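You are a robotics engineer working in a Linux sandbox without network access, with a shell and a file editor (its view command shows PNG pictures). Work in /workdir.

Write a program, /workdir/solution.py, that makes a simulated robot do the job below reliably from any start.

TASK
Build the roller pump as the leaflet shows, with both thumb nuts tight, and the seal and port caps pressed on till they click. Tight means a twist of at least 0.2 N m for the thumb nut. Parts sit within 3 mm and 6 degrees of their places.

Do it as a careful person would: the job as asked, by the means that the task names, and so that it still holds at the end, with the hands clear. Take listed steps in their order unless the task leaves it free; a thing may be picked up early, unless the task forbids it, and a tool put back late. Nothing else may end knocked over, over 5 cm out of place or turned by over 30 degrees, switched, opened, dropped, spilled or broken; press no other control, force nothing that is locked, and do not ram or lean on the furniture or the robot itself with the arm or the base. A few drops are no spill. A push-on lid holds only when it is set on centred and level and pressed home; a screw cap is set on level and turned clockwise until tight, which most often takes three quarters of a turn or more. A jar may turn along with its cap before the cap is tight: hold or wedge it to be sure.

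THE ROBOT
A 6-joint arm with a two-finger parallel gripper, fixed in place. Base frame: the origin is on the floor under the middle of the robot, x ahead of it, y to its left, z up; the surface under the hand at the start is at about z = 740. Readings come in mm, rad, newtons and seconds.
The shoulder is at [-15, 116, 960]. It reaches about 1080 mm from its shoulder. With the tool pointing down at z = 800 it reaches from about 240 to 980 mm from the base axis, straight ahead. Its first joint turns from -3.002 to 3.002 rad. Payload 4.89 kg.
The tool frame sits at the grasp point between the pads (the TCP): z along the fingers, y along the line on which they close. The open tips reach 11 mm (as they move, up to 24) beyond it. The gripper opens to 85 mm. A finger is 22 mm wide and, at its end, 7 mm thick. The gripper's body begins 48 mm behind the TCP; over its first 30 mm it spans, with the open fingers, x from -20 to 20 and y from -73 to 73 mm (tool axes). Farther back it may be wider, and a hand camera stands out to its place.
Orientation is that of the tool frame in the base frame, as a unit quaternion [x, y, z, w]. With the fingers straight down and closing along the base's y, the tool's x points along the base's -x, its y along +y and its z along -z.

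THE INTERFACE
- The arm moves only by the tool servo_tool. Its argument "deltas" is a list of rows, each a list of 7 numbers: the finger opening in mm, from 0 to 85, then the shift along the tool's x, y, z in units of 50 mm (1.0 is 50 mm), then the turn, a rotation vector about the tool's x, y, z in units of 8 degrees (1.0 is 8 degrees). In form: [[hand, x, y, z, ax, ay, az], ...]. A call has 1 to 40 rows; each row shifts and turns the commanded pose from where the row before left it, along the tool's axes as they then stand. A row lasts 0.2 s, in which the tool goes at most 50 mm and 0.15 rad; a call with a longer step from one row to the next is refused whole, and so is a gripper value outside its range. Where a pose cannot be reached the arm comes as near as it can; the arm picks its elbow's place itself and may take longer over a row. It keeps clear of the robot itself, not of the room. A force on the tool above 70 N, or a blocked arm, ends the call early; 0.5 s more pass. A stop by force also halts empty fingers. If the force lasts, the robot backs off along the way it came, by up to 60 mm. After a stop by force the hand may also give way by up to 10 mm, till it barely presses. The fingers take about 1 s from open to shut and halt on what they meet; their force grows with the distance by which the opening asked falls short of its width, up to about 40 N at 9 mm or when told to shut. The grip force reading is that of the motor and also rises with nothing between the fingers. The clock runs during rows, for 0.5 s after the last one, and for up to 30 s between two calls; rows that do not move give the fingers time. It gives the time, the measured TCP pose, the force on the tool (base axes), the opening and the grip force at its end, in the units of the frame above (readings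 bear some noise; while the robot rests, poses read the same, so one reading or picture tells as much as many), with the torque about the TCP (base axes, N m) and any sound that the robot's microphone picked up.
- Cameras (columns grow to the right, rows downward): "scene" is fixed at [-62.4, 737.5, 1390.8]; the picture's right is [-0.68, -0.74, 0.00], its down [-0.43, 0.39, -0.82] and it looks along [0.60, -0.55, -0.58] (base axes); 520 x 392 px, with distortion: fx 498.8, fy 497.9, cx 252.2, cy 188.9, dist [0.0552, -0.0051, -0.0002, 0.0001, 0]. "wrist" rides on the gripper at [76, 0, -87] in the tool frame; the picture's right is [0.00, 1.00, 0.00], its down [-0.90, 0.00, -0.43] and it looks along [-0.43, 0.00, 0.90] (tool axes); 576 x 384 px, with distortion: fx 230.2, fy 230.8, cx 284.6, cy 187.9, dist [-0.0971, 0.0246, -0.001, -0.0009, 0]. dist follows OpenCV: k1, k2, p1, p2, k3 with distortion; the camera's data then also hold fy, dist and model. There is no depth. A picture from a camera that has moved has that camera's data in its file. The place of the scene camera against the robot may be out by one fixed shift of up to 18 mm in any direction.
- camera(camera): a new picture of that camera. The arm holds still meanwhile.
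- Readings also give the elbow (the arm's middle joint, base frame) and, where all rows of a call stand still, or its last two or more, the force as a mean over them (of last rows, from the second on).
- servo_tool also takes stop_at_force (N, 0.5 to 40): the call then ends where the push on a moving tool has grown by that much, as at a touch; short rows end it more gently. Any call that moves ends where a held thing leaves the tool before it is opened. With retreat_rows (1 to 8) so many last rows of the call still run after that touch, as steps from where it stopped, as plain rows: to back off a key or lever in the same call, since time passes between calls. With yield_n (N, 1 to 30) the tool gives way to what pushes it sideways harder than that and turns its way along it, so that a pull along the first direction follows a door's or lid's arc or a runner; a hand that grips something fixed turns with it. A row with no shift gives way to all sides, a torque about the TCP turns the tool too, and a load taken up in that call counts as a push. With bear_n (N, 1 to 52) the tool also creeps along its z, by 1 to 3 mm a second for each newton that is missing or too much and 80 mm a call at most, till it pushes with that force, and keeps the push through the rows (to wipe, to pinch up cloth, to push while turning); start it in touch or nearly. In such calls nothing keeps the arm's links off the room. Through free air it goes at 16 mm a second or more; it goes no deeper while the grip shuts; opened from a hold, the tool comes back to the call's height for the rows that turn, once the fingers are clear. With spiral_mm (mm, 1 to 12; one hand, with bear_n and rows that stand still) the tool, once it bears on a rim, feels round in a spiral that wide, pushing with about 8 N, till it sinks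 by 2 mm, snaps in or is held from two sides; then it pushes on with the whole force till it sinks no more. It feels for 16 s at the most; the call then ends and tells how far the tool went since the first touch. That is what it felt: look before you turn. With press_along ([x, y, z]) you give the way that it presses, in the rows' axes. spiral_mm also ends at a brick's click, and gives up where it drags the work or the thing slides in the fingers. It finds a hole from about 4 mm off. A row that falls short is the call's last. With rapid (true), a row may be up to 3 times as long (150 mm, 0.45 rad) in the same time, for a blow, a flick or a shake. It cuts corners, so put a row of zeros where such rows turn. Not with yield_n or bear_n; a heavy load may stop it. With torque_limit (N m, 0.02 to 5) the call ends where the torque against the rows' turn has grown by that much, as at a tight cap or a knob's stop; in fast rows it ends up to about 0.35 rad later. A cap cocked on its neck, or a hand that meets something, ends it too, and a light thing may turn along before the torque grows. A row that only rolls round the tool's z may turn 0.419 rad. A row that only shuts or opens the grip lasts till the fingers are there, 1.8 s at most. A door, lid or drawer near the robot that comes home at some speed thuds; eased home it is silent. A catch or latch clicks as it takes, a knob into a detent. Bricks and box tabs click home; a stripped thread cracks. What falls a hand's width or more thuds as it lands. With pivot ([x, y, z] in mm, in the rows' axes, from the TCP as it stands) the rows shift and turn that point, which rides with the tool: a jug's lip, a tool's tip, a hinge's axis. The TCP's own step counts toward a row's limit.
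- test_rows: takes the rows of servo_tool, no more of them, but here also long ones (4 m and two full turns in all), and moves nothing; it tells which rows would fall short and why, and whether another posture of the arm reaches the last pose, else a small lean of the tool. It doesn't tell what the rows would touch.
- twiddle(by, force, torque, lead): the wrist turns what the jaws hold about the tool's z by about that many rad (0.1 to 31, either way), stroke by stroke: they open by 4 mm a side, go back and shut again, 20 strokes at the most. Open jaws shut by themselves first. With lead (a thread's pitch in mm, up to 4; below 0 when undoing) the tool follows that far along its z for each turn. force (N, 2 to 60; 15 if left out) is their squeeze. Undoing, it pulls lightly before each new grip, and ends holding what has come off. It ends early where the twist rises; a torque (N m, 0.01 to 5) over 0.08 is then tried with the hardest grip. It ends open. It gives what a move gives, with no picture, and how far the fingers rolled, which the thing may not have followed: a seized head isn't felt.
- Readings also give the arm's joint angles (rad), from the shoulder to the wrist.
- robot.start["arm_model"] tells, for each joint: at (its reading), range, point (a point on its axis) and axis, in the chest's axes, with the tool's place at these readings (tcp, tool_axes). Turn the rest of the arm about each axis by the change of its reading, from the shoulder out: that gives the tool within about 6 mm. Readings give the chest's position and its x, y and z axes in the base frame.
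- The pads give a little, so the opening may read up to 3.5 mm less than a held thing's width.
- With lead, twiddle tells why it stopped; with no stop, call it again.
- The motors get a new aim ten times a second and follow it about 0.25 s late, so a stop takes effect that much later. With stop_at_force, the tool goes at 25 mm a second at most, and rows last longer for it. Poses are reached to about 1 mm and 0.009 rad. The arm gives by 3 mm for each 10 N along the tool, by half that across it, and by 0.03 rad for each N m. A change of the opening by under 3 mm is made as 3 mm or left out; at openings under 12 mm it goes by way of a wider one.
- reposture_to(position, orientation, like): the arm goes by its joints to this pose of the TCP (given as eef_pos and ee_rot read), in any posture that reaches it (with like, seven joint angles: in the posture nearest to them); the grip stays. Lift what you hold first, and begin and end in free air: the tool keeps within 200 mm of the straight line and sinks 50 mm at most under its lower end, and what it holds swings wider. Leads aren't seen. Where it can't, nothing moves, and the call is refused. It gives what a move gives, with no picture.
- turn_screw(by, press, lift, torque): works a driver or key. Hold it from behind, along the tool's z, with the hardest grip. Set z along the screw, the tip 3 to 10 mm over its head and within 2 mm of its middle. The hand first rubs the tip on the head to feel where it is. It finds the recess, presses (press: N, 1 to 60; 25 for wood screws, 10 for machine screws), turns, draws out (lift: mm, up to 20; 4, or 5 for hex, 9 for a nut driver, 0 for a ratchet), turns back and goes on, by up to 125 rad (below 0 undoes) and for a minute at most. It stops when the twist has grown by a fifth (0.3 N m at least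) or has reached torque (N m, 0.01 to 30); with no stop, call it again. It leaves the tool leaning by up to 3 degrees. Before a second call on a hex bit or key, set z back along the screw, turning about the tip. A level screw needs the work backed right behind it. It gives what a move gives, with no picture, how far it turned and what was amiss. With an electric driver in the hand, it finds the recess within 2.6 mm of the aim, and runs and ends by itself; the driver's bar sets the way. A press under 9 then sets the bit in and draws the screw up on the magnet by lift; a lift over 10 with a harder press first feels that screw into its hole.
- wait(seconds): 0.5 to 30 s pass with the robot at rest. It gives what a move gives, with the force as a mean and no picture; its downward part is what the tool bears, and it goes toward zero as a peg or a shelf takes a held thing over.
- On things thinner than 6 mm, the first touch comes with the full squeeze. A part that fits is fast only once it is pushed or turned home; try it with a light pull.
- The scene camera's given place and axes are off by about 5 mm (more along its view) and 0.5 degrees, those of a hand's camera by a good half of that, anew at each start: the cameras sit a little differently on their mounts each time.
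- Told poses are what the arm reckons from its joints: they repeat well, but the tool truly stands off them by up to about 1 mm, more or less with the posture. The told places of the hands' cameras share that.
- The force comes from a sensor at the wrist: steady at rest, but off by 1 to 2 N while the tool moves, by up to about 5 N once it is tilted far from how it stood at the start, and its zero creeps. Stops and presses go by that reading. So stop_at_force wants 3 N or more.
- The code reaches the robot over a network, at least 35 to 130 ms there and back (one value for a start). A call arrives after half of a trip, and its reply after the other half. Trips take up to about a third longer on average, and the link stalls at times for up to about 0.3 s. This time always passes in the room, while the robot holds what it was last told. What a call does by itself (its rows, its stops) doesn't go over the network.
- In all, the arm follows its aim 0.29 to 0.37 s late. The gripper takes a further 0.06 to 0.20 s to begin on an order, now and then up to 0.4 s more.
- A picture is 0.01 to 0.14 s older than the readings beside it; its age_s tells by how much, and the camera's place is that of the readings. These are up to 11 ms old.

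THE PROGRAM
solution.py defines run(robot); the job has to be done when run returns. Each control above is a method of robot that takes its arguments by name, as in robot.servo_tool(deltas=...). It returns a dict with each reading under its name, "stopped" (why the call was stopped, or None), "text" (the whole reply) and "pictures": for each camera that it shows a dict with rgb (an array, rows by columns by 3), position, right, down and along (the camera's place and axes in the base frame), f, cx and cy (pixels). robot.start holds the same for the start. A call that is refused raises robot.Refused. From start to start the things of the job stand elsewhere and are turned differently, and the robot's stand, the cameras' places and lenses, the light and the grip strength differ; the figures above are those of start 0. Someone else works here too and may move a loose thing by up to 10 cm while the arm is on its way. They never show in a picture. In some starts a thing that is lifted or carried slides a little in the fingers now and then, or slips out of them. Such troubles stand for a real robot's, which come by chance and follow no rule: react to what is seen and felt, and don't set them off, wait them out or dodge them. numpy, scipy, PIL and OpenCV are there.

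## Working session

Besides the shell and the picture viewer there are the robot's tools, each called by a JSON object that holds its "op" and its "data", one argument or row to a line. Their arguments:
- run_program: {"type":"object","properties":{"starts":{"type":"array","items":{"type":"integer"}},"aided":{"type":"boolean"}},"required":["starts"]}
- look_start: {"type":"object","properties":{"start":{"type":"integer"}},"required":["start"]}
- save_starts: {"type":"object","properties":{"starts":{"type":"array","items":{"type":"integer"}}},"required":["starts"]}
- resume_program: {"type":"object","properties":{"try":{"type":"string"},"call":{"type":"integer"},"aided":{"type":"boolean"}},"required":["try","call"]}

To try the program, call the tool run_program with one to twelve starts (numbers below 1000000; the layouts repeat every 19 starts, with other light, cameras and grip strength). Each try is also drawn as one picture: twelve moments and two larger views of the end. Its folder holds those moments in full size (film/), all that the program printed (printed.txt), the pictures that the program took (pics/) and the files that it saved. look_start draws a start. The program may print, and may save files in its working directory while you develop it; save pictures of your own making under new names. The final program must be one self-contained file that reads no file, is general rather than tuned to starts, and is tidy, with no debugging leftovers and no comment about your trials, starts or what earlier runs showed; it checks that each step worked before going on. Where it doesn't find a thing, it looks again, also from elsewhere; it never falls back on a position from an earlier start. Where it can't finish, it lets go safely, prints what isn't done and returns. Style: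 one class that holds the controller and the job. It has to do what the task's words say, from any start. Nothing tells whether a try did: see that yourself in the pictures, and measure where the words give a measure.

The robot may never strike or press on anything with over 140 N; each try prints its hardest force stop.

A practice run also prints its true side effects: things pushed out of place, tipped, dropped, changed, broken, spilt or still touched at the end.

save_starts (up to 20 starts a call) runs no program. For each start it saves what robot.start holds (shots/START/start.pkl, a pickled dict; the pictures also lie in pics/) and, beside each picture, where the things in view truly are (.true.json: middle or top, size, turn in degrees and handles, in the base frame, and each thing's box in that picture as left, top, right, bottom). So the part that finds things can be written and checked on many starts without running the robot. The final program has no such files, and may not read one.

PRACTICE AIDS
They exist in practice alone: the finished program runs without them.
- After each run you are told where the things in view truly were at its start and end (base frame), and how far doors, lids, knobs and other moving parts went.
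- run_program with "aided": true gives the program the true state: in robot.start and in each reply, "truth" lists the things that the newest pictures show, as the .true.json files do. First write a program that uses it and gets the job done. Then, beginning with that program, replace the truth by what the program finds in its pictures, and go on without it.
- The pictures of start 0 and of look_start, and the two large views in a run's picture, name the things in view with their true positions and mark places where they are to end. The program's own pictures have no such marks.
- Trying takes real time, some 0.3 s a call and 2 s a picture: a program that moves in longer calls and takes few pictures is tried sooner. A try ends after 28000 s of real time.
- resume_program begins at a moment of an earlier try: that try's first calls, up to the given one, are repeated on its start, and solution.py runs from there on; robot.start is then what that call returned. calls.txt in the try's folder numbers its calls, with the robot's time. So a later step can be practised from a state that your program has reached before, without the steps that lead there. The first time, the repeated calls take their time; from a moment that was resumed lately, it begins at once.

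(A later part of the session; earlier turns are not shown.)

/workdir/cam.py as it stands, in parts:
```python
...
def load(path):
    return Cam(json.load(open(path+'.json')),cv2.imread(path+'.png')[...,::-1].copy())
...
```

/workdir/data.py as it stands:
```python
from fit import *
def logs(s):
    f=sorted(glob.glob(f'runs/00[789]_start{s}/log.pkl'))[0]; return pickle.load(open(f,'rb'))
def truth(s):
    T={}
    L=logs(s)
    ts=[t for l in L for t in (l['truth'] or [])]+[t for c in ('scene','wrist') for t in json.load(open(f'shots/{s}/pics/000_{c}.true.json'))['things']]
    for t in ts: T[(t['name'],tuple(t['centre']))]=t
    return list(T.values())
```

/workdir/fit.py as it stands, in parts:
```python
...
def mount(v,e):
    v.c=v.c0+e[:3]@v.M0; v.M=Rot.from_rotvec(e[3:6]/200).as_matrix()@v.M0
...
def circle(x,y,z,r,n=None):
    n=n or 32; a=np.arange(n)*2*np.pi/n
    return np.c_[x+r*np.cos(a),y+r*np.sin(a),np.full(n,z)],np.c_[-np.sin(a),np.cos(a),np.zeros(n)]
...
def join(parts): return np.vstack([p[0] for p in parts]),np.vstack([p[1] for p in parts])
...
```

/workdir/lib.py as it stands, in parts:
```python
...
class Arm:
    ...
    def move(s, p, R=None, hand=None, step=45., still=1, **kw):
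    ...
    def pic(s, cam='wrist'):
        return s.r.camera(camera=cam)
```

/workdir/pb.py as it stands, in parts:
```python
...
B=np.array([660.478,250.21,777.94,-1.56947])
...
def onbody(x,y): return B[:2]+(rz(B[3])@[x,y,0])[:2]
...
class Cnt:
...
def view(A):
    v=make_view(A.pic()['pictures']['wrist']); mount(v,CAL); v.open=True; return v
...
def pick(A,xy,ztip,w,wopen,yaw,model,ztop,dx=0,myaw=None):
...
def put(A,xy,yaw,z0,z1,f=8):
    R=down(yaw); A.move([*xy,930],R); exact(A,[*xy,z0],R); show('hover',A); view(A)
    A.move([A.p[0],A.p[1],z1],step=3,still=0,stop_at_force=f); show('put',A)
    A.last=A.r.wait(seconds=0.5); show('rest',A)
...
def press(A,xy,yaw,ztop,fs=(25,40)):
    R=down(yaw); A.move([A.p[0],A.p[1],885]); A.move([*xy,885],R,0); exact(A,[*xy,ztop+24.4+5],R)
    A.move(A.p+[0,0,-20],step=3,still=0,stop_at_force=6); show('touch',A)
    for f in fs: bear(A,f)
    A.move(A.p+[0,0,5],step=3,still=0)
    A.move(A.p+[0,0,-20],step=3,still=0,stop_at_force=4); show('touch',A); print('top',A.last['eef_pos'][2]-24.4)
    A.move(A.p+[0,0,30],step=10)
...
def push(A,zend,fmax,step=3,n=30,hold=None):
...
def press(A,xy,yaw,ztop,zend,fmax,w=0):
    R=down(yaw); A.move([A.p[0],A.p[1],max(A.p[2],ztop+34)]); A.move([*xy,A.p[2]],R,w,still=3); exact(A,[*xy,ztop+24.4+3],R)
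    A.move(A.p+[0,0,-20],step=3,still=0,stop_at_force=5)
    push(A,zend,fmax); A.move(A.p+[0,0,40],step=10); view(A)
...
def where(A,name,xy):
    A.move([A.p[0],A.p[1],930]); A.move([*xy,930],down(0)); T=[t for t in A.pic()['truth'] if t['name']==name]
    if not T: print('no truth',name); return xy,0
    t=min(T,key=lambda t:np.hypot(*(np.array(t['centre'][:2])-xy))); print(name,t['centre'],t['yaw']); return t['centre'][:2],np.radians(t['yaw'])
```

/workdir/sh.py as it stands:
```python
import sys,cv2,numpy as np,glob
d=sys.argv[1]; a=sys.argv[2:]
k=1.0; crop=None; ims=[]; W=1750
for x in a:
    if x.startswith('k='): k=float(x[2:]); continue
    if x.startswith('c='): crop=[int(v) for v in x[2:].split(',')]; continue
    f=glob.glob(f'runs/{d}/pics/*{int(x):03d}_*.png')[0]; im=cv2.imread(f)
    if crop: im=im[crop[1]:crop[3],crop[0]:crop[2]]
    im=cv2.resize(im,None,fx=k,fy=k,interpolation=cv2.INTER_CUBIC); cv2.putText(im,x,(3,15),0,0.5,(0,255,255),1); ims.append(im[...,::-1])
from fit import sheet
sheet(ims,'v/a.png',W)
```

```bash
cd /workdir && tail -3 runs/016_start0/calls.txt
cat > p2.py <<'EOF'
def run(robot):
    A=Arm(Cnt(robot)); A.r.n=436; A.hand=36
    xy,yaw=where(A,'shaft seal',(698,-189))
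    pick(A,xy,744,25,40,0,join([circle(0,0,0,12.65),circle(0,0,0,5.8)]),752)
    put(A,onbody(0,0),B[3]+np.pi/2,850+4+24.2+4,816+24.4,f=6); push(A,800,12,hold=onbody(0,0))
    A.move(A.p,hand=33,still=3); A.move(A.p+[0,0,40],step=10); view(A); print([t for t in A.pic()['truth'] if t['name']=='shaft seal'])
    press(A,onbody(0,0),B[3]+np.pi/2,840,800,55,w=15); print([t for t in A.pic()['truth'] if t['name']=='shaft seal'])
    for xy,sx in (((752,188),1),((794,-75),-1)):
        xy,yaw=where(A,'port cap',xy)
        pick(A,xy,748,20,34,0,circle(0,0,0,9.9),758)
        put(A,onbody(84*sx,0),B[3],800.4+8+24.4+4,790+24.4,f=5); push(A,780,12,hold=onbody(84*sx,0))
        A.move(A.p,hand=28,still=3); A.move(A.p+[0,0,40],step=10); print([t for t in A.pic()['truth'] if t['name']=='port cap'])
        press(A,onbody(84*sx,0),B[3],818,790,55); print([t for t in A.pic()['truth'] if t['name']=='port cap'])
    A.move(A.p+[0,0,60]); view(A)
EOF
cat lib.py fit.py pb.py p2.py > solution.py
```

```text
434 914.0 s twiddle
435 915.7 s servo_tool
436 915.7 s camera
```

{"op": "resume_program", "data": {
  "try": "016_start0",
  "call": 436,
  "aided": true
}}

```text
start 0: the program ran to its end; ended at 1099 s after 147 calls; force stops 0; side effects: none; picture: runs/017_start0/film.png
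truly, at the start (base frame, mm): bronze bushing middle [574.0, 346.0, 747.0], turned -155.0 degrees; pump dowel middle [549.0, 618.0, 773.0], turned -94.0 degrees; pump dowel middle [538.0, 442.0, 773.0], turned -94.0 degrees; pump rotor middle [494.0, 323.0, 782.0], turned 94.0 degrees; pump roller middle [440.0, 491.0, 752.0], turned -131.0 degrees; pump roller middle [419.0, 260.0, 752.0], turned -16.0 degrees; pump roller middle [622.0, 442.0, 752.0], turned 127.0 degrees; pump roller middle [537.0, 249.0, 752.0], turned 115.0 degrees; brass wear plate middle [507.0, 37.0, 756.0], turned -87.0 degrees; cam ring middle [617.0, 16.0, 752.0], turned -99.0 degrees; pump cover middle [726.0, 13.0, 748.0], turned 47.0 degrees; thick washer middle [512.0, -55.0, 756.0], turned -87.0 degrees; thick washer middle [515.0, -105.0, 756.0], turned -87.0 degrees; thumb nut middle [431.0, -62.0, 747.0], turned 146.0 degrees; port cap middle [752.0, 188.0, 749.0], turned 123.0 degrees; thumb nut middle [612.0, -103.0, 747.0], turned 100.0 degrees
truly, at the end (base frame, mm): pump rotor middle [660.0, 250.0, 808.0], turned 53.0 degrees; brass wear plate middle [660.0, 250.0, 780.0], turned -90.0 degrees; cam ring middle [660.0, 250.0, 794.0], turned -90.0 degrees; pump cover middle [660.0, 249.0, 814.0], turned -90.0 degrees; thick washer middle [660.0, 206.0, 820.0], turned -90.0 degrees; thick washer middle [660.0, 294.0, 820.0], turned -89.0 degrees; thumb nut middle [660.0, 206.0, 829.0], turned 139.0 degrees; port cap middle [660.0, 166.0, 795.0], turned 34.0 degrees; thumb nut middle [660.0, 294.0, 829.0], turned 88.0 degrees; port cap middle [660.0, 334.0, 795.0], turned 115.0 degrees; shaft seal middle [660.0, 249.0, 825.0], turned -55.0 degrees; parts board middle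 [546.0, 530.0, 750.0], turned -94.0 degrees; leaflet middle [955.0, 309.0, 873.0], turned -88.0 degrees; plate rest middle [509.0, -13.0, 747.0], turned -87.0 degrees
.9, 0.9] M=[0.12, 0.11, 0.03] w=25.6  
[458] put: t=944.4 tip=823.5 err=[0. 0. 0.] F=[1.4, -0.2, 2.1] M=[-0.03, 0.13, 0.04] w=25.6 stopped in row 14: the force on the tool changed by as much as was asked; the commanded po 
[461] push 823.2:8(1) 823.1:14(2)
[{'name': 'shaft seal', 'centre': [660.0, 250.0, 826.0], 'size': [26.0, 26.0, 13.0], 'yaw': -55.0, 'tilt': 0, 'foot_top_z': [819.0, 832.0]}]
[480] push 832.6:7(1) 832.5:13(2) 832.4:20(4) 831.6:25(3)['heard: snap'] 831.6:31(4) 831.6:37(5) 831.5:43(6) 831.5:49(5) 831.5:55(7)
[{'name': 'shaft seal', 'centre': [660.0, 249.0, 825.0], 'size': [26.0, 26.0, 13.0], 'yaw': -55.0, 'tilt': 0, 'foot_top_z': [818.0, 831.0]}]
port cap [752.0, 188.0, 749.0] 123.0
[497] grip: t=990.0 tip=747.7 err=[-1.08  0.37 -0.3 ] F=[1.3, -0.3, 1.7] M=[0.03, 0.18, 0.04] w=20.0  
[506] put: t=1002.0 tip=794.4 err=[0. 0. 0.] F=[1.5, -0.3, 1.5] M=[0.18, 0.17, 0.04] w=20.0 stopped in row 8: the force on the tool changed by as much as was asked; the commanded pos 
[509] push 794.3:7(2) 794.2:14(4)
[{'name': 'port cap', 'centre': [660.0, 166.0, 796.0], 'size': [20.0, 20.0, 18.0], 'yaw': 35.0, 'tilt': 0, 'foot_top_z': [787.0, 805.0]}, {'name': 'port cap', 'centre': [794.0, -75.0, 749.0], 'size': [20.0, 20.0, 18.0], 'yaw': -155.0, 'tilt': 0, 'foot_top_z': [740.0, 758.0]}]
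[526] push 804.7:7(0) 804.5:14(2) 803.2:18(4)['heard: snap'] 803.1:24(6) 803.1:30(5) 803.0:37(5) 803.0:43(5) 802.9:50(5) 802.9:56(6)
[{'name': 'port cap', 'centre': [660.0, 166.0, 795.0], 'size': [20.0, 20.0, 18.0], 'yaw': 34.0, 'tilt': 0, 'foot_top_z': [786.0, 804.0]}, {'name': 'port cap', 'centre': [794.0, -75.0, 749.0], 'size': [20.0, 20.0, 18.0], 'yaw': -155.0, 'tilt': 0, 'foot_top_z': [740.0, 758.0]}]
port cap [794.0, -75.0, 749.0] -155.0
[543] grip: t=1049.1 tip=747.2 err=[-2.36  0.19 -0.8 ] F=[0.8, -0.4, 1.0] M=[0.04, 0.11, 0.05] w=20.0  
[554] put: t=1063.4 tip=794.0 err=[0. 0. 0.] F=[1.0, -0.3, 2.8] M=[0.08, 0.08, 0.03] w=20.0 stopped in row 8: the force on the tool changed by as much as was asked; the commanded pos 
[557] push 793.9:7(2) 793.8:14(1)
[{'name': 'port cap', 'centre': [660.0, 334.0, 796.0], 'size': [20.0, 20.0, 18.0], 'yaw': 115.0, 'tilt': 0, 'foot_top_z': [787.0, 805.0]}]
[577] push 804.7:7(1) 803.9:14(2) 803.3:19(3)['heard: snap'] 803.2:25(2) 803.1:29(3) 803.1:35(3) 803.0:42(5) 803.0:47(4) 802.9:54(6) 802.9:60(5)
[{'name': 'port cap', 'centre': [660.0, 334.0, 795.0], 'size': [20.0, 20.0, 18.0], 'yaw': 115.0, 'tilt': 0, 'foot_top_z': [786.0, 804.0]}]
```

```bash
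cd /workdir
python3 - <<'EOF'
import pickle,numpy as np
np.set_printoptions(precision=2,suppress=True,linewidth=200)
for s in (0,5,13):
    d=pickle.load(open(f'shots/{s}/start.pkl','rb'))
    if s==0: print(d.keys()); print(d['arm_model'])
    print(s,d['eef_pos'],d['ee_rot'],d['chest position'],d['joint angles'])
A=[]
for s in range(19):
    d=pickle.load(open(f'shots/{s}/start.pkl','rb')); A.append([*d['eef_pos'],*d['chest position'],*d['arm_model']['joints'][0]['point']])
print(np.min(A,0),np.max(A,0))
EOF
```

```text
dict_keys(['stopped', 'text', 'time', 'eef_pos', 'ee_rot', 'force', 'moment', 'opening', 'gripper_force', 'joint angles', 'elbow', 'chest position', 'chest axes', 'pictures', 'arm_model'])
{'at': [0.57526, 0.1953, 0.0, 1.5605, 1.75807, 1.57027, 0.57544], 'range': [[-2.96706, 2.96706], [-1.65806, 1.95477], [0.0, 0.0], [0.03491, 2.86234], [-1.15192, 4.76475], [-2.96706, 2.96706], [-3.05433, 3.05433]], 'point': [[60.0, 0.0, 0.0], [-15.1, 115.8, 0.0], [-15.1, 115.8, 0.0], [125.4, 50.7, 416.9], [448.6, 260.4, 344.8], [379.5, 366.9, 344.8], [463.6, 421.5, 245.1]], 'axis': [[0.0, 0.0, 1.0], [-0.5441, 0.839, 0.0], [0.0, 0.0, 0.0], [-0.5441, 0.839, 0.0], [0.5441, -0.839, 0.0], [-0.839, -0.5441, -0.0024], [0.0017, 0.0018, -1.0]], 'slides': [False, False, False, False, False, False, False], 'tcp': [463.8, 421.8, 103.0], 'tool_axes': [[-1.0, 0.0001, -0.0017], [0.0001, 1.0, 0.0018], [0.0017, 0.0018, -1.0]]}
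0 [463.9, 421.8, 1063.0] [0.0, 1.0, 0.001, 0.001] [0.1, 0.1, 960.0] [0.576, 0.195, 0.0, 1.56, 1.758, 1.571, 0.576]
5 [556.8, 61.5, 1083.0] [-0.001, 1.0, -0.001, -0.001] [-0.2, 0.1, 960.0] [-0.147, -0.01, 0.0, 1.735, 1.723, 1.573, -0.148]
13 [532.0, 291.6, 1079.1] [0.0, 1.0, 0.0, 0.001] [-0.0, 0.2, 960.2] [0.311, 0.12, 0.0, 1.606, 1.728, 1.571, 0.309]Traceback (most recent call last):
  File "<stdin>", line 9, in <module>
KeyError: 'joints'
```

```bash
cd /workdir && python3 - <<'EOF'
import pickle,numpy as np
np.set_printoptions(precision=2,suppress=True,linewidth=200)
A=[]
for s in range(19):
    d=pickle.load(open(f'shots/{s}/start.pkl','rb')); A.append([*d['eef_pos'],*d['chest position'],*d['arm_model']['point'][0]])
print(np.min(A,0),np.max(A,0))
from fit import *
from data import logs
# leaflet / body relative positions
import json
T=pickle.load(open('truth.pkl','rb'))
for s in range(19):
    L=[t for t in T[s] if t['name'] in('leaflet','parts board','plate rest')]
    if L: print(s,[(t['name'],t['centre'],t['size'],t['yaw'],t['tilt']) for t in L])
EOF
python3 sh.py 015_start0 k=3 c=100,20,420,300 208; cp v/a.png v/b.png; python3 sh.py 011_start0 k=2.5 c=30,60,290,330 154; python3 -c "
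import cv2,numpy as np
a=cv2.imread('/workdir/v/a.png')[:,:660];b=cv2.imread('/workdir/v/b.png')[:,:970]
h=max(len(a),len(b)); o=np.zeros((h,1630,3),np.uint8); o[:len(a),:660]=a; o[:len(b),660:]=b; cv2.imwrite('/workdir/v/a.png',o)"
```

```text
[ 212.6 -213.5 1024.1   -0.2   -0.2  959.8   60.     0.     0. ] [ 588.8  491.8 1125.4    0.1    0.2  960.2   60.     0.     0. ]
```

View /workdir/v/a.png

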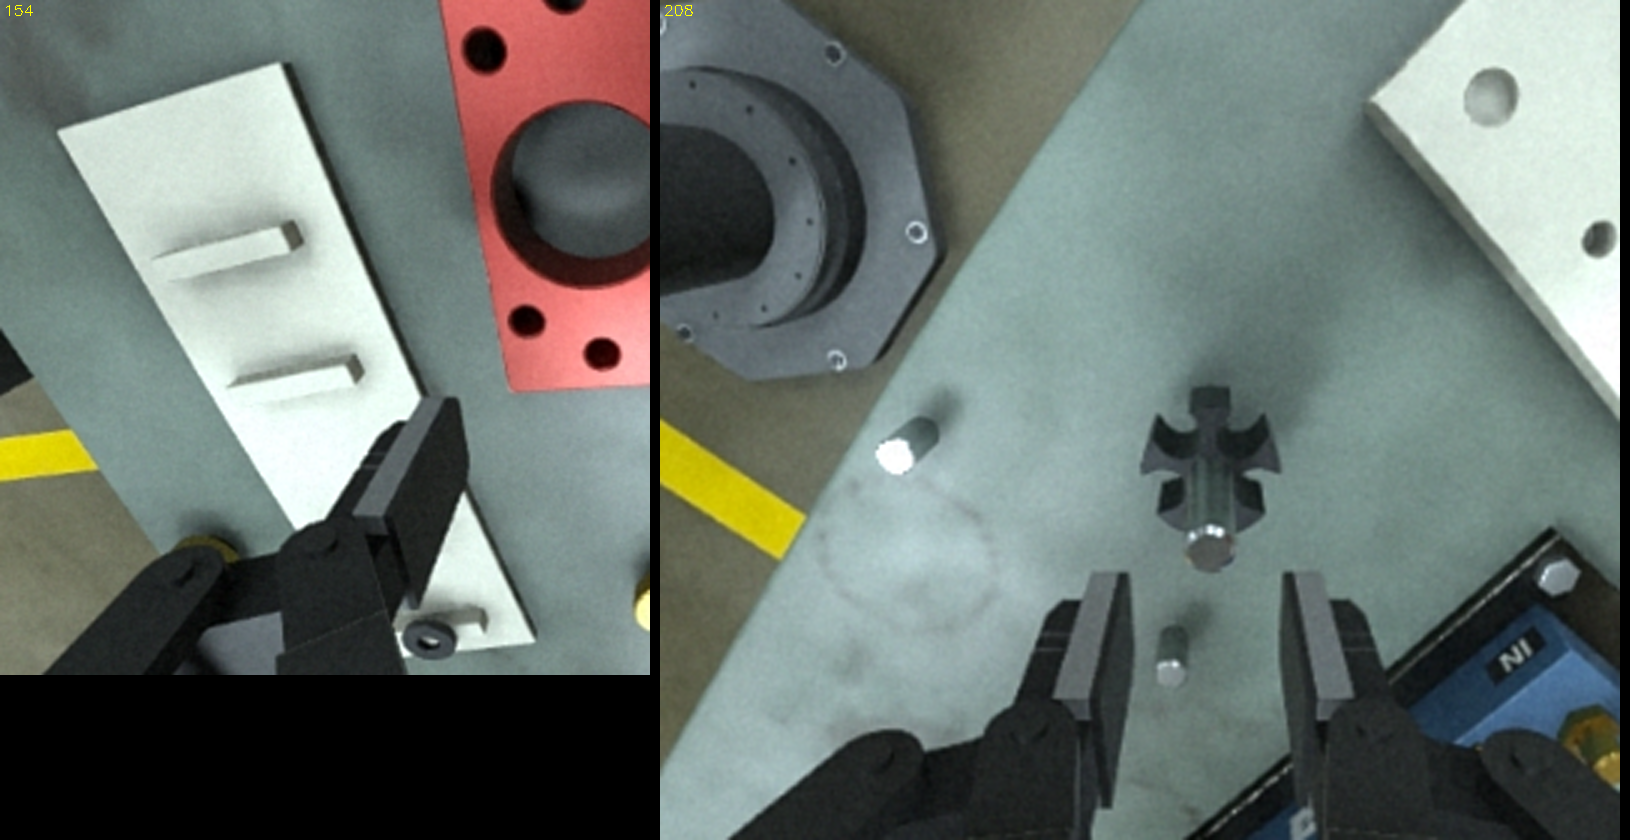

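```bash
mkdir -p /workdir/src && cd /workdir && cat > src/a_geometry.py <<'EOF'
"""Builds the roller pump of the leaflet, guided by the wrist camera and the force sensor.

Lengths are in mm, angles in rad. A pose is a 4 x 4 matrix. A thing is a kind (its shape and
colour) with a pose, whose origin lies in the middle of its foot.
"""
from itertools import product
from types import SimpleNamespace as Record

import cv2
import numpy as np
from scipy.spatial.transform import Rotation

TURN = 2 * np.pi
UP = np.array([0.0, 0.0, 1.0])


# ---------------------------------------------------------------- poses

def shifted(x=0.0, y=0.0, z=0.0):
    pose = np.eye(4)
    pose[:3, 3] = x, y, z
    return pose


def turned(x=0.0, y=0.0, z=0.0):
    pose = np.eye(4)
    pose[:3, :3] = cv2.Rodrigues(np.array([x, y, z], float))[0]
    return pose


def inverse(pose):
    return np.linalg.inv(pose)


def carry(pose, points):
    return np.asarray(points) @ pose[:3, :3].T + pose[:3, 3]


def rotation_of(pose):
    return Rotation.from_matrix(pose[:3, :3]).as_rotvec()


def yaw_of(pose):
    return np.arctan2(pose[1, 0], pose[0, 0])


def wrapped(angle, period=TURN):
    return (angle + period / 2) % period - period / 2


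def length(vectors):
    return np.linalg.norm(vectors, axis=-1)


def apart(first, second):
    """Level distance between two poses."""
    return length(first[:2, 3] - second[:2, 3])


DOWN = turned(y=np.pi)


# ---------------------------------------------------------------- shapes

def box(long, wide, low, high, x=0.0, y=0.0):
    """A solid: its middle, its half sizes and whether it is round."""
    return [x, y, (low + high) / 2, long / 2, wide / 2, (high - low) / 2, 0]


def rod(radius, low, high, x=0.0, y=0.0):
    return [x, y, (low + high) / 2, radius, radius, (high - low) / 2, 1]


def line(start, end):
    """An edge: rows of a point and the direction of the edge there."""
    start, span = np.array(start, float), np.subtract(end, start)
    count = int(np.clip(length(span) / 2, 3, 30))
    points = start + span * (np.arange(count)[:, None] + 0.5) / count
    return np.hstack([points, np.tile(span / length(span), (count, 1))])


def arc(radius, z, x=0.0, y=0.0, middle=0.0, span=TURN):
    count = int(np.clip(radius * span / 1.6, 5, 48))
    angle = middle + span * ((np.arange(count) + 0.5) / count - 0.5)
    cos, sin = np.cos(angle), np.sin(angle)
    return np.c_[x + radius * cos, y + radius * sin, z + 0 * cos, -sin, cos, 0 * cos]


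def oblong(long, wide, z):
    corners = [(x * long / 2, y * wide / 2, z) for x, y in ((1, 1), (-1, 1), (-1, -1), (1, -1))]
    return np.vstack([line(corners[i - 1], corners[i]) for i in range(4)])


def star(z):
    """The outline of the rotor's five pockets and five arms."""
    fifth = np.vstack([arc(6.3, z, x=14, middle=np.pi, span=np.pi),
                       line((14, 6.3, z), (18.9, 6.3, z)), line((14, -6.3, z), (18.9, -6.3, z)),
                       arc(19.9, z, middle=TURN / 10, span=0.6)])
    turns = [turned(z=TURN * i / 5) for i in range(5)]
    return np.vstack([np.hstack([carry(t, fifth[:, :3]), carry(t, fifth[:, 3:])]) for t in turns])


def solid_distance(solids, points):
    """Signed distance from each point to the nearest of the solids."""
    offset = np.abs(points[:, None] - solids[:, :3])
    beyond = offset - solids[:, 3:6]
    is_round = solids[:, 6] > 0
    beyond[:, is_round, 0] = length(offset[:, is_round, :2]) - solids[is_round, 3]
    beyond[:, is_round, 1] = -np.inf
    return (length(np.maximum(beyond, 0)) + np.minimum(beyond.max(2), 0)).min(1)


def solid_between(solids, points, eye, margin):
    """Whether one of the solids, grown by the margin, lies between each point and the eye."""
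    start, ray = points[:, None] - solids[:, :3], (eye - points)[:, None] + 1e-9
    half = solids[:, 3:6] + margin
    near, far = (-half - start) / ray, (half - start) / ray
    enter, leave = np.minimum(near, far).max(2).clip(0), np.maximum(near, far).min(2).clip(None, 1)
    closest = -(start[..., :2] * ray[..., :2]).sum(2) / (ray[..., :2] ** 2).sum(2)
    closest = np.minimum(np.maximum(closest, enter), leave)
    inside = length(start[..., :2] + closest[..., None] * ray[..., :2]) < half[:, 0]
    return ((enter < leave) & (inside | (solids[:, 6] == 0))).any(1)


def skin(solids, spacing):
    """Points all over the surfaces of the solids."""
    parts = []
    for solid in solids:
        axes = [np.linspace(-1, 1, int(2 * half / spacing) + 2) for half in solid[3:6]]
        cube = np.stack(np.meshgrid(*axes), -1).reshape(-1, 3)
        cube = cube[np.abs(cube).max(1) == 1]
        if solid[6]:
            cube[:, :2] *= (np.abs(cube[:, :2]).max(1) / (length(cube[:, :2]) + 1e-9))[:, None]
        parts.append(solid[:3] + cube * solid[3:6])
    return np.vstack(parts)


def distance(things, points):
    """Signed distance from each point to the nearest of the things."""
    result = np.full(len(points), 99.0)
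    for thing in things:
        near = length(points - thing.pose[:3, 3]) < thing.kind.reach + 40
        if near.any():
            local = carry(inverse(thing.pose), points[near])
            result[near] = np.minimum(result[near], solid_distance(thing.kind.solids, local))
    return result


# ---------------------------------------------------------------- the things of the job

def kind(name, solids, edges=(), face=None, colour=None, fold=0, tops=(), count=1, grip=None,
         rests=("upright",)):
    """face: height of the face by whose edges it is found. fold: order of its symmetry, 0 if it
    is round. tops: (height, length, width) of the faces on which other things can stand.
    grip: its width between the pads and the heights for the finger tips, the best first."""
    solids = np.array(solids, float)
    spots = skin(solids[:1], max(3.0, solids[0, 3:6].max() / 8))
    return Record(name=name, solids=solids, edges=np.vstack(edges or [np.zeros((0, 6))]), face=face,
                  colour=colour, fold=fold, tops=tops, count=count, grip=grip, rests=rests,
                  spots=solids[0, :3] + 0.93 * (spots - solids[0, :3]),
                  height=(solids[:, 2] + solids[:, 5]).max(),
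                  reach=length(np.abs(solids[:, :3]) + solids[:, 3:6]).max())


STUDS = ((44, 0), (-44, 0))
DOWELS = ((33, -19), (-33, -19))
PORTS = ((84, 0), (-84, 0))
BODY_TOP, STUD_TOP, PORT_TOP = 38.0, 96.0, 60.4
ROLLS = ("upright", "lying")
TUMBLES = ("upright", "lying", "inverted")


def plate(name, thick, colour, holes, tips, boss=()):
    edges = [oblong(109.5, 54.3, thick), *holes, *(arc(4.6, thick, *at) for at in STUDS + DOWELS)]
    return kind(name, [box(110, 55, 0, thick), *boss], edges, thick, colour, fold=1,
                tops=[(thick, 110, 55)], grip=(55, tips))


BODY = kind("pump body",
            [box(204, 64, 8, BODY_TOP), box(250, 96, 0, 8),
             *(rod(3.8, BODY_TOP, STUD_TOP, *at) for at in STUDS),
             *(rod(12, BODY_TOP, 45, *at) for at in PORTS),
             *(rod(7, 45, PORT_TOP, *at) for at in PORTS),
             *(rod(7.5, 8, 13, x, y) for x in (-114, 114) for y in (-37, 37))],
            [oblong(203.75, 63.55, BODY_TOP), arc(10.6, BODY_TOP),
             *(arc(4.46, BODY_TOP, *at) for at in DOWELS),
             *(arc(3.06, STUD_TOP, *at) for at in STUDS),
             *(arc(5.85, PORT_TOP, *at) for at in PORTS)],
            BODY_TOP, "blue", fold=1, tops=[(8, 250, 96), (BODY_TOP, 204, 64)])
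TRAY = kind("parts board", [box(220, 148, 0, 20)], [oblong(220, 148, 20)], 20, "white", fold=2,
            tops=[(20, 220, 148), (8, 200, 30)])
STAND = kind("plate rest", [box(230, 72, 0, 6), box(200, 42, 6, 14)], [oblong(230, 72, 6)], 6,
             "white", fold=2, tops=[(14, 230, 72), (6, 230, 72)])
LEAFLET = kind("leaflet", [box(425, 4, 0, 300)],
               [line((-212, 0, 0), (212, 0, 0)), *(line((x, 0, 0), (x, 0, 150)) for x in (-212, 212))],
               0, "white", fold=1, rests=("leaning",))
DOWEL = kind("dowel", [rod(4, 0, 50)], [arc(3.3, 50), arc(3.3, 0)], 50, "grey", count=2,
             grip=(8, (33, 37)), rests=ROLLS)
BUSHING = kind("bushing", [rod(10, 0, 14)], [arc(r, z) for r in (9.6, 6.3) for z in (0, 14)], 14,
               "bronze", grip=(20, (6, 8)), rests=ROLLS)
WEAR_PLATE = plate("wear plate", 4, "brass", [arc(6.9, 4)], (-0.5, 1))
CAM_RING = plate("cam ring", 24, "red", [arc(22.7, 24, x=2)], (10, 15))
ROTOR = kind("rotor", [rod(19.9, 16, 40), rod(6, 40, 84), rod(6, 0, 16)],
             [star(40), star(16), arc(5.2, 84), arc(5.2, 0)], 40, "dark", fold=5,
             grip=(12, (62, 68)), rests=ROLLS)
ROLLER = kind("roller", [rod(6, 0, 24)], [arc(5.3, 24), arc(5.3, 0)], 24, "grey", count=5,
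              grip=(12, (13, 16)), rests=ROLLS)
COVER = plate("cover", 12, "grey", [arc(7.5, 12), arc(16, 15.3)], (3, 6), [rod(16, 12, 15.5)])
WASHER = kind("washer", [rod(11, 0, 4)], [arc(r, z) for r in (11, 4.4) for z in (0, 4)], 4, "dark",
              count=2, grip=(22, (-0.5, 1)))
NUT = kind("thumb nut", [rod(13.4, 5, 15), rod(8, 0, 5)],
           [arc(13.3, 15), arc(4.3, 15), arc(13.3, 5), arc(8, 0), arc(4.3, 0)], 15, "brass", count=2,
           grip=(27, (6, 9)), rests=TUMBLES)
SEAL = kind("seal", [rod(12.8, 0, 13)], [arc(r, z) for r in (12.65, 5.8) for z in (0, 12.5)], 12.5,
            "green", grip=(26, (5, 7)), rests=ROLLS)
CAP = kind("port cap", [rod(10, 0, 18)], [arc(9.9, 18), arc(9.9, 0), arc(7.5, 0)], 18, "yellow", count=2,
           grip=(20, (8, 11)), rests=TUMBLES)
PARTS = (CAM_RING, COVER, WEAR_PLATE, ROTOR, NUT, SEAL, CAP, BUSHING, WASHER, DOWEL, ROLLER)


def rest_pose(shape, rest):
    """The pose in which the kind rests on a level face at the origin."""
    if rest == "lying":
        middle = shape.solids[0]
        return shifted(-middle[2], 0, middle[3] * (0.95 if shape.fold else 1)) @ turned(y=TURN / 4)
    if rest == "inverted":
        return shifted(z=shape.height) @ DOWN
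    return turned(x=-0.5) if rest == "leaning" else np.eye(4)


# ---------------------------------------------------------------- the hand and the arm

CAMERA_AT, CAMERA_AXIS = np.array([76.0, 0.0, -87.0]), np.array([-0.43, 0.0, 0.90])
UPPER_ARM, FOREARM, WRIST_SIDE, WRIST_LINK, WRIST_TO_TCP = 425.0, 392.0, 134.0, 100.0, 242.0


def tip_reach(opening):
    """How far the finger tips stand out beyond the TCP."""
    return float(np.interp(opening, [20, 27, 40, 55, 70, 85], [24.4, 24.2, 22.6, 20.2, 16.5, 11.0]))


def hand_solids(opening):
    """Two pads, two finger backs, two linkages, then what lies behind the fingers."""
    tip, half = tip_reach(opening), opening / 2
    layers = ((22, 0, 7, tip - 37, tip), (22, 7, 12, tip - 40, tip - 11), (36, 3, 32, -50, tip - 39))
    fingers = [box(long, outer - inner, low, high, y=side * (half + (inner + outer) / 2))
               for long, inner, outer, low, high in layers for side in (-1, 1)]
    return np.array(fingers + [box(40, 124 + opening / 3.5, -80, -48), rod(44, -190, -80),
                               box(34, 50, -135, -70, x=-54), box(56, 44, -112, -72, x=67)], float)


def hand_kind(opening):
    solids = hand_solids(opening)
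    shape = kind("hand", solids[:7])
    shape.points = np.vstack([skin(solids[:4], 3.5), skin(solids[4:6], 6), skin(solids[6:], 12)])
    return shape


def arm_posture(shoulder, pose):
    """The first joint's angle, how far the arm is stretched, and points along the wrist and forearm."""
    wrist = pose[:3, 3] - WRIST_TO_TCP * pose[:3, 2] - shoulder
    pan = np.arctan2(wrist[1], wrist[0]) - np.arcsin(min(1.0, WRIST_SIDE / length(wrist[:2])))
    side = np.array([-np.sin(pan), np.cos(pan), 0.0])
    link = np.cross(pose[:3, 2], side)
    bend = wrist - WRIST_LINK * link / length(link)
    end = bend - WRIST_SIDE * side
    span = length(end)
    along = (UPPER_ARM ** 2 - FOREARM ** 2 + span ** 2) / (2 * span)
    across = np.sqrt(max(UPPER_ARM ** 2 - along ** 2, 0.0))
    elbow = (along * end + across * np.cross(end, side)) / span
    chain = ((wrist, bend), (bend, end), (end, elbow))
    return pan, span, shoulder + np.vstack([np.linspace(*ends, 6) for ends in chain])
EOF
cat > src/b_vision.py <<'EOF'


# ---------------------------------------------------------------- pictures

def make_view(picture, tool, opening, mount):
    """A wrist picture with the camera's pose, corrected by the pose of its mount."""
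    left, _, right = np.linalg.svd(np.array([picture[axis] for axis in ("right", "down", "along")]).T)
    told = shifted(*picture["position"])
    told[:3, :3] = left @ right
    rgb = np.asarray(picture["rgb"], np.float32)
    return Record(told=told, pose=told @ mount, image=cv2.GaussianBlur(rgb, (0, 0), 0.6),
                  size=np.array(rgb.shape[1::-1]), focus=np.array([picture["f"], picture["fy"]]),
                  centre=np.array([picture["cx"], picture["cy"]]), dist=picture["dist"],
                  hand=Record(kind=hand_kind(opening), pose=tool), free=None)


def project(view, points):
    """Pixels of the points; those out of the lens's field land far outside the picture."""
    local = carry(inverse(view.pose), points)
    x, y = (local[..., i] / np.maximum(local[..., 2], 1e-3) for i in (0, 1))
    k1, k2, p1, p2, k3 = view.dist
    r2 = x * x + y * y
    bulge = np.where(r2 < 4, 1 + r2 * (k1 + r2 * (k2 + r2 * k3)), 9)
    x, y = (x * bulge + 2 * p1 * x * y + p2 * (r2 + 2 * x * x),
            y * bulge + 2 * p2 * x * y + p1 * (r2 + 2 * y * y))
    return (np.stack([x, y], -1) * view.focus + view.centre).clip(-1e4, 1e4)


def sample(image, pixels):
    return cv2.remap(image, pixels.astype(np.float32), None, cv2.INTER_LINEAR)


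def visible(view, points, things, own=None):
    """Which points the view shows, hidden neither by the hand nor by the things."""
    pixels, eye = project(view, points), view.pose[:3, 3]
    seen = ((pixels > 4) & (pixels < view.size - 5)).all(1)
    for thing in [view.hand, *things]:
        back = inverse(thing.pose)
        if seen.any() and (thing is view.hand or
                           length(thing.pose[:3, 3] - points[seen]).min() < thing.kind.reach + 120):
            seen[seen] = ~solid_between(thing.kind.solids, carry(back, points[seen]), carry(back, eye),
                                        -1.0 if thing is own else 0.5)
    return seen


def free_pixels(view):
    """A picture that is 1 where the hand doesn't hide the scene."""
    if view.free is None:
        view.free = np.zeros(view.size[::-1], np.float32)
        view.free[3:-3, 3:-3] = 1
        for solid in view.hand.kind.solids:
            corners = project(view, carry(view.hand.pose, skin([solid], 20)))
            hull = cv2.convexHull(corners[(np.abs(corners) < 1200).all(1)].astype(np.int32))
            cv2.fillConvexPoly(view.free, hull, 0)
        view.free = cv2.erode(view.free, np.ones((7, 7)))
    return view.free


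def outline(thing, eye):
    """Points and directions of the thing's edges, with the flanks of its rods as the eye sees them."""
    edges = [thing.kind.edges]
    local = carry(inverse(thing.pose), eye)
    for x, y, z, radius, _, half, is_round in thing.kind.solids:
        away = np.hypot(local[0] - x, local[1] - y)
        if is_round and (not thing.kind.fold or radius == 6) and half > 3 and away > 2 * radius:
            for side in (-1, 1):
                angle = np.arctan2(local[1] - y, local[0] - x) + side * np.arccos(radius / away)
                at = x + radius * np.cos(angle), y + radius * np.sin(angle)
                edges.append(line((*at, z - half + 1), (*at, z + half - 1)))
    edges = np.vstack(edges)
    return carry(thing.pose, edges[:, :3]), edges[:, 3:] @ thing.pose[:3, :3].T


def match_edges(view, thing, others, reach):
    """Looks across each visible edge of the thing, as far as reach pixels, for an edge in the picture.

    Gives the points, the pixels by which each is off, the edge's strength from 0 to 1, how the
    pixel moves with the point, and how much of the edge each point stands for."""
    points, directions = outline(thing, view.pose[:3, 3])
    seen = visible(view, points, [thing, *others], thing)
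    if not seen.any():
        return np.zeros((0, 9))
    points, pixels = points[seen], project(view, points[seen])
    along = project(view, points + 0.1 * directions[seen]) - pixels
    scale = length(along) * 10
    along /= length(along)[:, None] + 1e-9
    across = along[:, ::-1] * [1, -1]
    steps = np.arange(-reach - 1, reach + 1.01, 0.25)
    track = pixels[:, None] + steps[:, None] * across[:, None]
    before, profile, after = (sample(view.image, track + k * along[:, None]) for k in (-0.8, 0, 0.8))
    profile = (before + profile + after) / 3
    slope = length(profile[:, 4:] - profile[:, :-4])
    askew = length(after - before)[:, 2:-2] / 1.6
    steps = steps[2:-2]
    peaks = slope * (slope >= np.roll(slope, 1, 1)) * (slope >= np.roll(slope, -1, 1)) * (askew < 0.7 * slope)
    peaks[:, :2] = peaks[:, -2:] = 0
    best = (np.sqrt(peaks) * np.exp(-0.5 * (steps / reach) ** 2)).argmax(1).clip(2, len(steps) - 3)
    rows = np.arange(len(points))
    low, top, high = (slope[rows, best + k] for k in (-2, 0, 2))
    off = steps[best] + 0.5 * np.clip(0.5 * (low - high) / np.minimum(low - 2 * top + high, -1e-6), -1, 1)
    pull = np.stack([((project(view, points + 0.1 * axis) - pixels) * across).sum(1) * 10
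                     for axis in np.eye(3)], 1)
    return np.c_[points, off, np.clip((peaks[rows, best] - 3) / 9, 0, 1), pull, scale]


def fit(views, thing, others, slack, frame=None, reaches=(4, 2.5, 1.5), mount_slack=None):
    """Moves the thing till its edges lie on those in the pictures; gives the share that then do.

    slack says how far it may be off: three shifts and three turns, in the frame (by default the
    thing's place with the base's axes). With mount_slack the camera's mount is fitted too."""
    frame = shifted(*thing.pose[:3, 3]) if frame is None else frame
    slack = np.r_[slack, [0] * 6 if mount_slack is None else mount_slack] + 1e-6
    moved, share = np.zeros(12), 0.0
    for reach in reaches:
        matches = [match_edges(view, thing, others, reach) for view in views]
        levers = []
        for view, match in zip(views, matches):
            for pose, sign in ((frame, 1), (view.pose, -1)):
                pull = sign * match[:, 5:8] @ pose[:3, :3]
                levers.append(np.hstack([pull, np.cross(carry(inverse(pose), match[:, :3]), pull)]))
        levers = np.hstack([np.vstack(levers[::2]), np.vstack(levers[1::2])])
        off, strength, scale = np.vstack(matches)[:, [3, 4, 8]].T
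        if len(off) < 8:
            return 0.0
        step = np.zeros(12)
        for _ in range(6):
            weight = strength / (1 + ((off - levers @ step) / (0.3 * reach)) ** 2)
            step = np.linalg.solve(levers.T @ (weight[:, None] * levers) + np.diag(slack ** -2.0),
                                   levers.T @ (weight * off) - moved / slack ** 2)
        moved += step
        thing.pose = frame @ shifted(*step[:3]) @ turned(*step[3:6]) @ inverse(frame) @ thing.pose
        if mount_slack is not None:
            for view in views:
                view.pose = view.pose @ shifted(*step[6:9]) @ turned(*step[9:])
        share = np.average(strength * (np.abs(off - levers @ step) < 1.0), weights=scale + 1e-6)
    return share


def colours(views, thing, others):
    """The colours that the views show on the thing."""
    spots = carry(thing.pose, thing.kind.spots)
    shell = Record(kind=Record(solids=thing.kind.solids - [0, 0, 0, 1, 1, 1, 0] * (
        0.08 * thing.kind.solids), reach=thing.kind.reach), pose=thing.pose)
    found = [np.zeros((0, 3))]
    for view in views:
        seen = visible(view, spots, [shell, *others], shell)
        if seen.any():
            found.append(sample(view.image, project(view, spots[seen])[None])[0])
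    return np.vstack(found)


def edge_field(views, low, shape, cell, z):
    """The direction of the edges on which the views agree in a level plane, as doubled angles."""
    total, weights = np.zeros(shape, np.complex64), np.zeros(shape, np.float32)
    for view in views:
        eye = view.pose[:3, 3]
        height = eye[2] - z
        centre = eye[:2] + 0.5 * height * view.pose[:2, 2]
        first, last = (np.clip((centre + k * 1.3 * height - low) / cell, 0, shape).astype(int) for k in (-1, 1))
        if (last - first < 8).any():
            continue
        x, y = np.meshgrid(*(low[i] + cell * np.arange(first[i], last[i]) for i in (0, 1)), indexing="ij")
        pixels = project(view, np.stack([x, y, z + 0 * x], -1))
        flat = cv2.GaussianBlur(sample(view.image, pixels), (0, 0), 0.5)
        slope = (cv2.Sobel(flat, -1, 0, 1) + 1j * cv2.Sobel(flat, -1, 1, 0)) / 8
        direction = (slope ** 2).sum(2) / ((np.abs(slope) ** 2).sum(2) + 7 ** 2)
        weight = sample(free_pixels(view), pixels) * (
            1e4 / ((x - eye[0]) ** 2 + (y - eye[1]) ** 2 + height ** 2)) ** 3
        window = np.s_[first[0]:last[0], first[1]:last[1]]
        total[window] += weight * direction
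        weights[window] += weight
    return total / (weights + 1e-6)


def scan(views, shape, rest, centre, half, floor, most):
    """The best poses, with their scores, in which the kind may rest on a level face."""
    resting = rest_pose(shape, rest)
    level = {"upright": shape.face, "lying": resting[2, 3] + 1, "inverted": shape.height - shape.solids[0, 2]
             + shape.solids[0, 5], "leaning": 0}[rest]
    points, directions = outline(Record(kind=shape, pose=resting), 1e4 * UP)
    near = (np.abs(points[:, 2] - level) < (4.5 if rest == "lying" else 1)) & (length(directions[:, :2]) > 0.6)
    points, directions = points[near, :2] @ [1, 1j], directions[near, :2] @ [1, 1j]
    radius = np.abs(points).max()
    cell = 1.0 if radius < 25 else 1.5 if radius < 70 else 2.5
    margin = int(radius / cell) + 3
    low = centre - half - margin * cell
    size = tuple(2 * (np.asarray(half) / cell + margin).astype(int) + 1)
    field = edge_field(views, low, size, cell, floor + level)
    padded = [cv2.getOptimalDFTSize(n) for n in size]
    spectrum = cv2.dft(np.pad(np.dstack([field.real, field.imag]),
                              [(0, padded[0] - size[0]), (0, padded[1] - size[1]), (0, 0)]))
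    fold = shape.fold if rest != "lying" else 1 if shape.fold else 2
    yaws = np.linspace(0, TURN / fold, int(TURN / fold * radius / cell / 2) + 1, False) if fold else [0.0]
    inner = np.s_[margin:size[0] - margin, margin:size[1] - margin]
    best, best_yaw = np.zeros(field[inner].shape), np.zeros(field[inner].shape)
    for yaw in yaws:
        at, doubled = points * np.exp(1j * yaw) / cell, -np.exp(2j * (np.angle(directions) + yaw))
        pattern = np.zeros((*padded, 2), np.float32)
        np.add.at(pattern, (np.rint(at.real).astype(int), np.rint(at.imag).astype(int)),
                  np.c_[doubled.real, doubled.imag] / len(at))
        score = cv2.idft(cv2.mulSpectrums(spectrum, cv2.dft(pattern), 0, conjB=True),
                         flags=cv2.DFT_SCALE)[inner][..., 0]
        best_yaw[score > best] = yaw
        best = np.maximum(best, score)
    rows, columns = np.nonzero((best > 0.2) & (best >= cv2.dilate(best, np.ones((7, 7)))))
    order = np.argsort(-best[rows, columns])[:most]
    return [(best[i, j], shifted(*(low + cell * np.array([i + margin, j + margin])), floor)
             @ turned(z=best_yaw[i, j]) @ resting) for i, j in zip(rows[order], columns[order])]
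EOF
cat > dev.py <<'EOF'
import pickle,glob,time,sys
exec(open('/workdir/src/a_geometry.py').read()+open('/workdir/src/b_vision.py').read())
np.set_printoptions(precision=2,suppress=True,linewidth=200)
def toolpose(l):
    T=shifted(*l['eef_pos']); T[:3,:3]=Rotation.from_quat(l['ee_rot']).as_matrix(); return T
def load(s):
    L=pickle.load(open(sorted(glob.glob(f'/workdir/runs/00[789]_start{s}/log.pkl'))[0],'rb'))
    V={'high':[],'low':[],'cal':[]}
    for l in L: V[l['tag']].append(make_view(l['cam'],toolpose(l),l['opening'],np.eye(4)))
    return V
TRUTH=pickle.load(open('/workdir/truth.pkl','rb'))
def draw(v,thing,others=(),k=3,pad=12):
    P,_=outline(thing,v.pose[:3,3]); uv=project(v,P); ok=visible(v,P,[thing,*others],thing)
    lo=np.clip(uv.min(0)-pad,0,[570,378]).astype(int); hi=np.clip(uv.max(0)+pad,lo+4,[576,384]).astype(int)
    im=cv2.resize(v.image[lo[1]:hi[1],lo[0]:hi[0]],None,fx=k,fy=k,interpolation=cv2.INTER_CUBIC).clip(0,255).astype(np.uint8)
    for p in ((uv-lo+.5)*k-.5)[ok]: cv2.circle(im,(int(p[0]*16),int(p[1]*16)),12,(255,0,255),-1,cv2.LINE_AA,4)
    return im
def sheet(ims,path='/workdir/v/a.png',W=1600):
    x=y=h=0; out=np.zeros((5000,W,3),np.uint8)
    for im in ims:
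        im=im[:,:W]
        if x+im.shape[1]>W: x=0;y+=h+3;h=0
        out[y:y+im.shape[0],x:x+im.shape[1]]=im; x+=im.shape[1]+3; h=max(h,im.shape[0])
    cv2.imwrite(path,out[:y+h,:,::-1])
EOF
cat > t2.py <<'EOF'
from dev import *
for s in map(int,sys.argv[1:]):
    V=load(s); t=time.time()
    for K,rest in ((BODY,'upright'),(TRAY,'upright'),(STAND,'upright'),(LEAFLET,'leaning')):
        C=scan(V['high'],K,rest,np.array([730,100.]),np.array([380,680.]),740,5)
        out=[]
        for sc,P in C:
            th=Record(kind=K,pose=P); sh=fit(V['high'],th,[],[5,5,0,0,0,.05]); c=colours(V['high'],th,[])
            out.append(f"{sc:.2f}/{sh:.2f} ({th.pose[0,3]:.0f},{th.pose[1,3]:.0f},{np.degrees(yaw_of(th.pose)):.0f}) {np.median(c,0).astype(int) if len(c) else ''}")
        print(s,K.name,round(time.time()-t,1),' | '.join(out))
EOF
python3 t2.py 0 13
```

```text
0 pump body 0.8 0.77/0.82 (658,248,-90) [ 85 121 155] | 0.43/0.26 (502,2,93) [219 229 190] | 0.41/0.32 (504,-36,-87) [224 236 215] | 0.39/0.21 (501,532,-94) [244 252 249] | 0.34/0.12 (587,524,-93) [246 253 252]
0 parts board 1.3 0.95/0.95 (544,529,86) [249 253 253] | 0.56/0.57 (510,567,176) [246 253 252] | 0.49/0.35 (514,-364,-0) [150 175 172] | 0.46/0.43 (939,-145,82) [253 253 204] | 0.46/0.42 (477,530,90) [204 218 210]
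0 plate rest 1.8 0.90/0.75 (508,-15,93) [228 238 222] | 0.68/0.48 (507,533,87) [244 253 250] | 0.65/0.49 (588,528,86) [242 253 249] | 0.63/0.37 (661,260,90) [ 72  91 102] | 0.53/0.48 (515,611,177) [242 252 250]
0 leaflet 2.9 0.98/0.60 (859,301,92) [135 155 150] | 0.97/0.00 (612,-450,0) [105 108  91] | 0.96/0.02 (654,-450,0) [104 109  91] | 0.96/0.00 (675,-450,0) [103 107  89] | 0.96/0.44 (690,-451,-1) [102 106  88]
13 pump body 0.7 0.61/0.43 (859,95,-90) [ 71  90 111] | 0.35/0.15 (833,367,91) [235 229 212] | 0.35/0.22 (697,-152,-69) [202 194 167] | 0.33/0.17 (681,-107,-70) [170 162 137] | 0.31/0.20 (688,-125,-69) [193 184 158]
13 parts board 1.3 0.90/0.55 (802,373,90) [230 224 207] | 0.48/0.41 (802,339,89) [225 219 202] | 0.40/0.26 (664,-166,111) [131 135 121] | 0.40/0.43 (837,337,180) [215 210 193] | 0.39/0.33 (802,400,90) [229 223 206]
13 plate rest 1.8 0.87/0.53 (698,-149,111) [194 187 166] | 0.58/0.42 (765,366,90) [203 197 182] | 0.48/0.38 (879,85,90) [68 82 94] | 0.47/0.41 (765,383,90) [208 202 187] | 0.47/0.27 (714,103,-180) [103  92  83]
13 leaflet 2.8 0.92/0.16 (598,-346,89) [85 79 57] | 0.92/0.12 (597,-359,89) [84 79 56] | 0.92/0.16 (598,-331,89) [86 79 58] | 0.92/0.14 (598,-372,89) [87 80 58] | 0.92/0.16 (598,-388,89) [86 79 58]
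```

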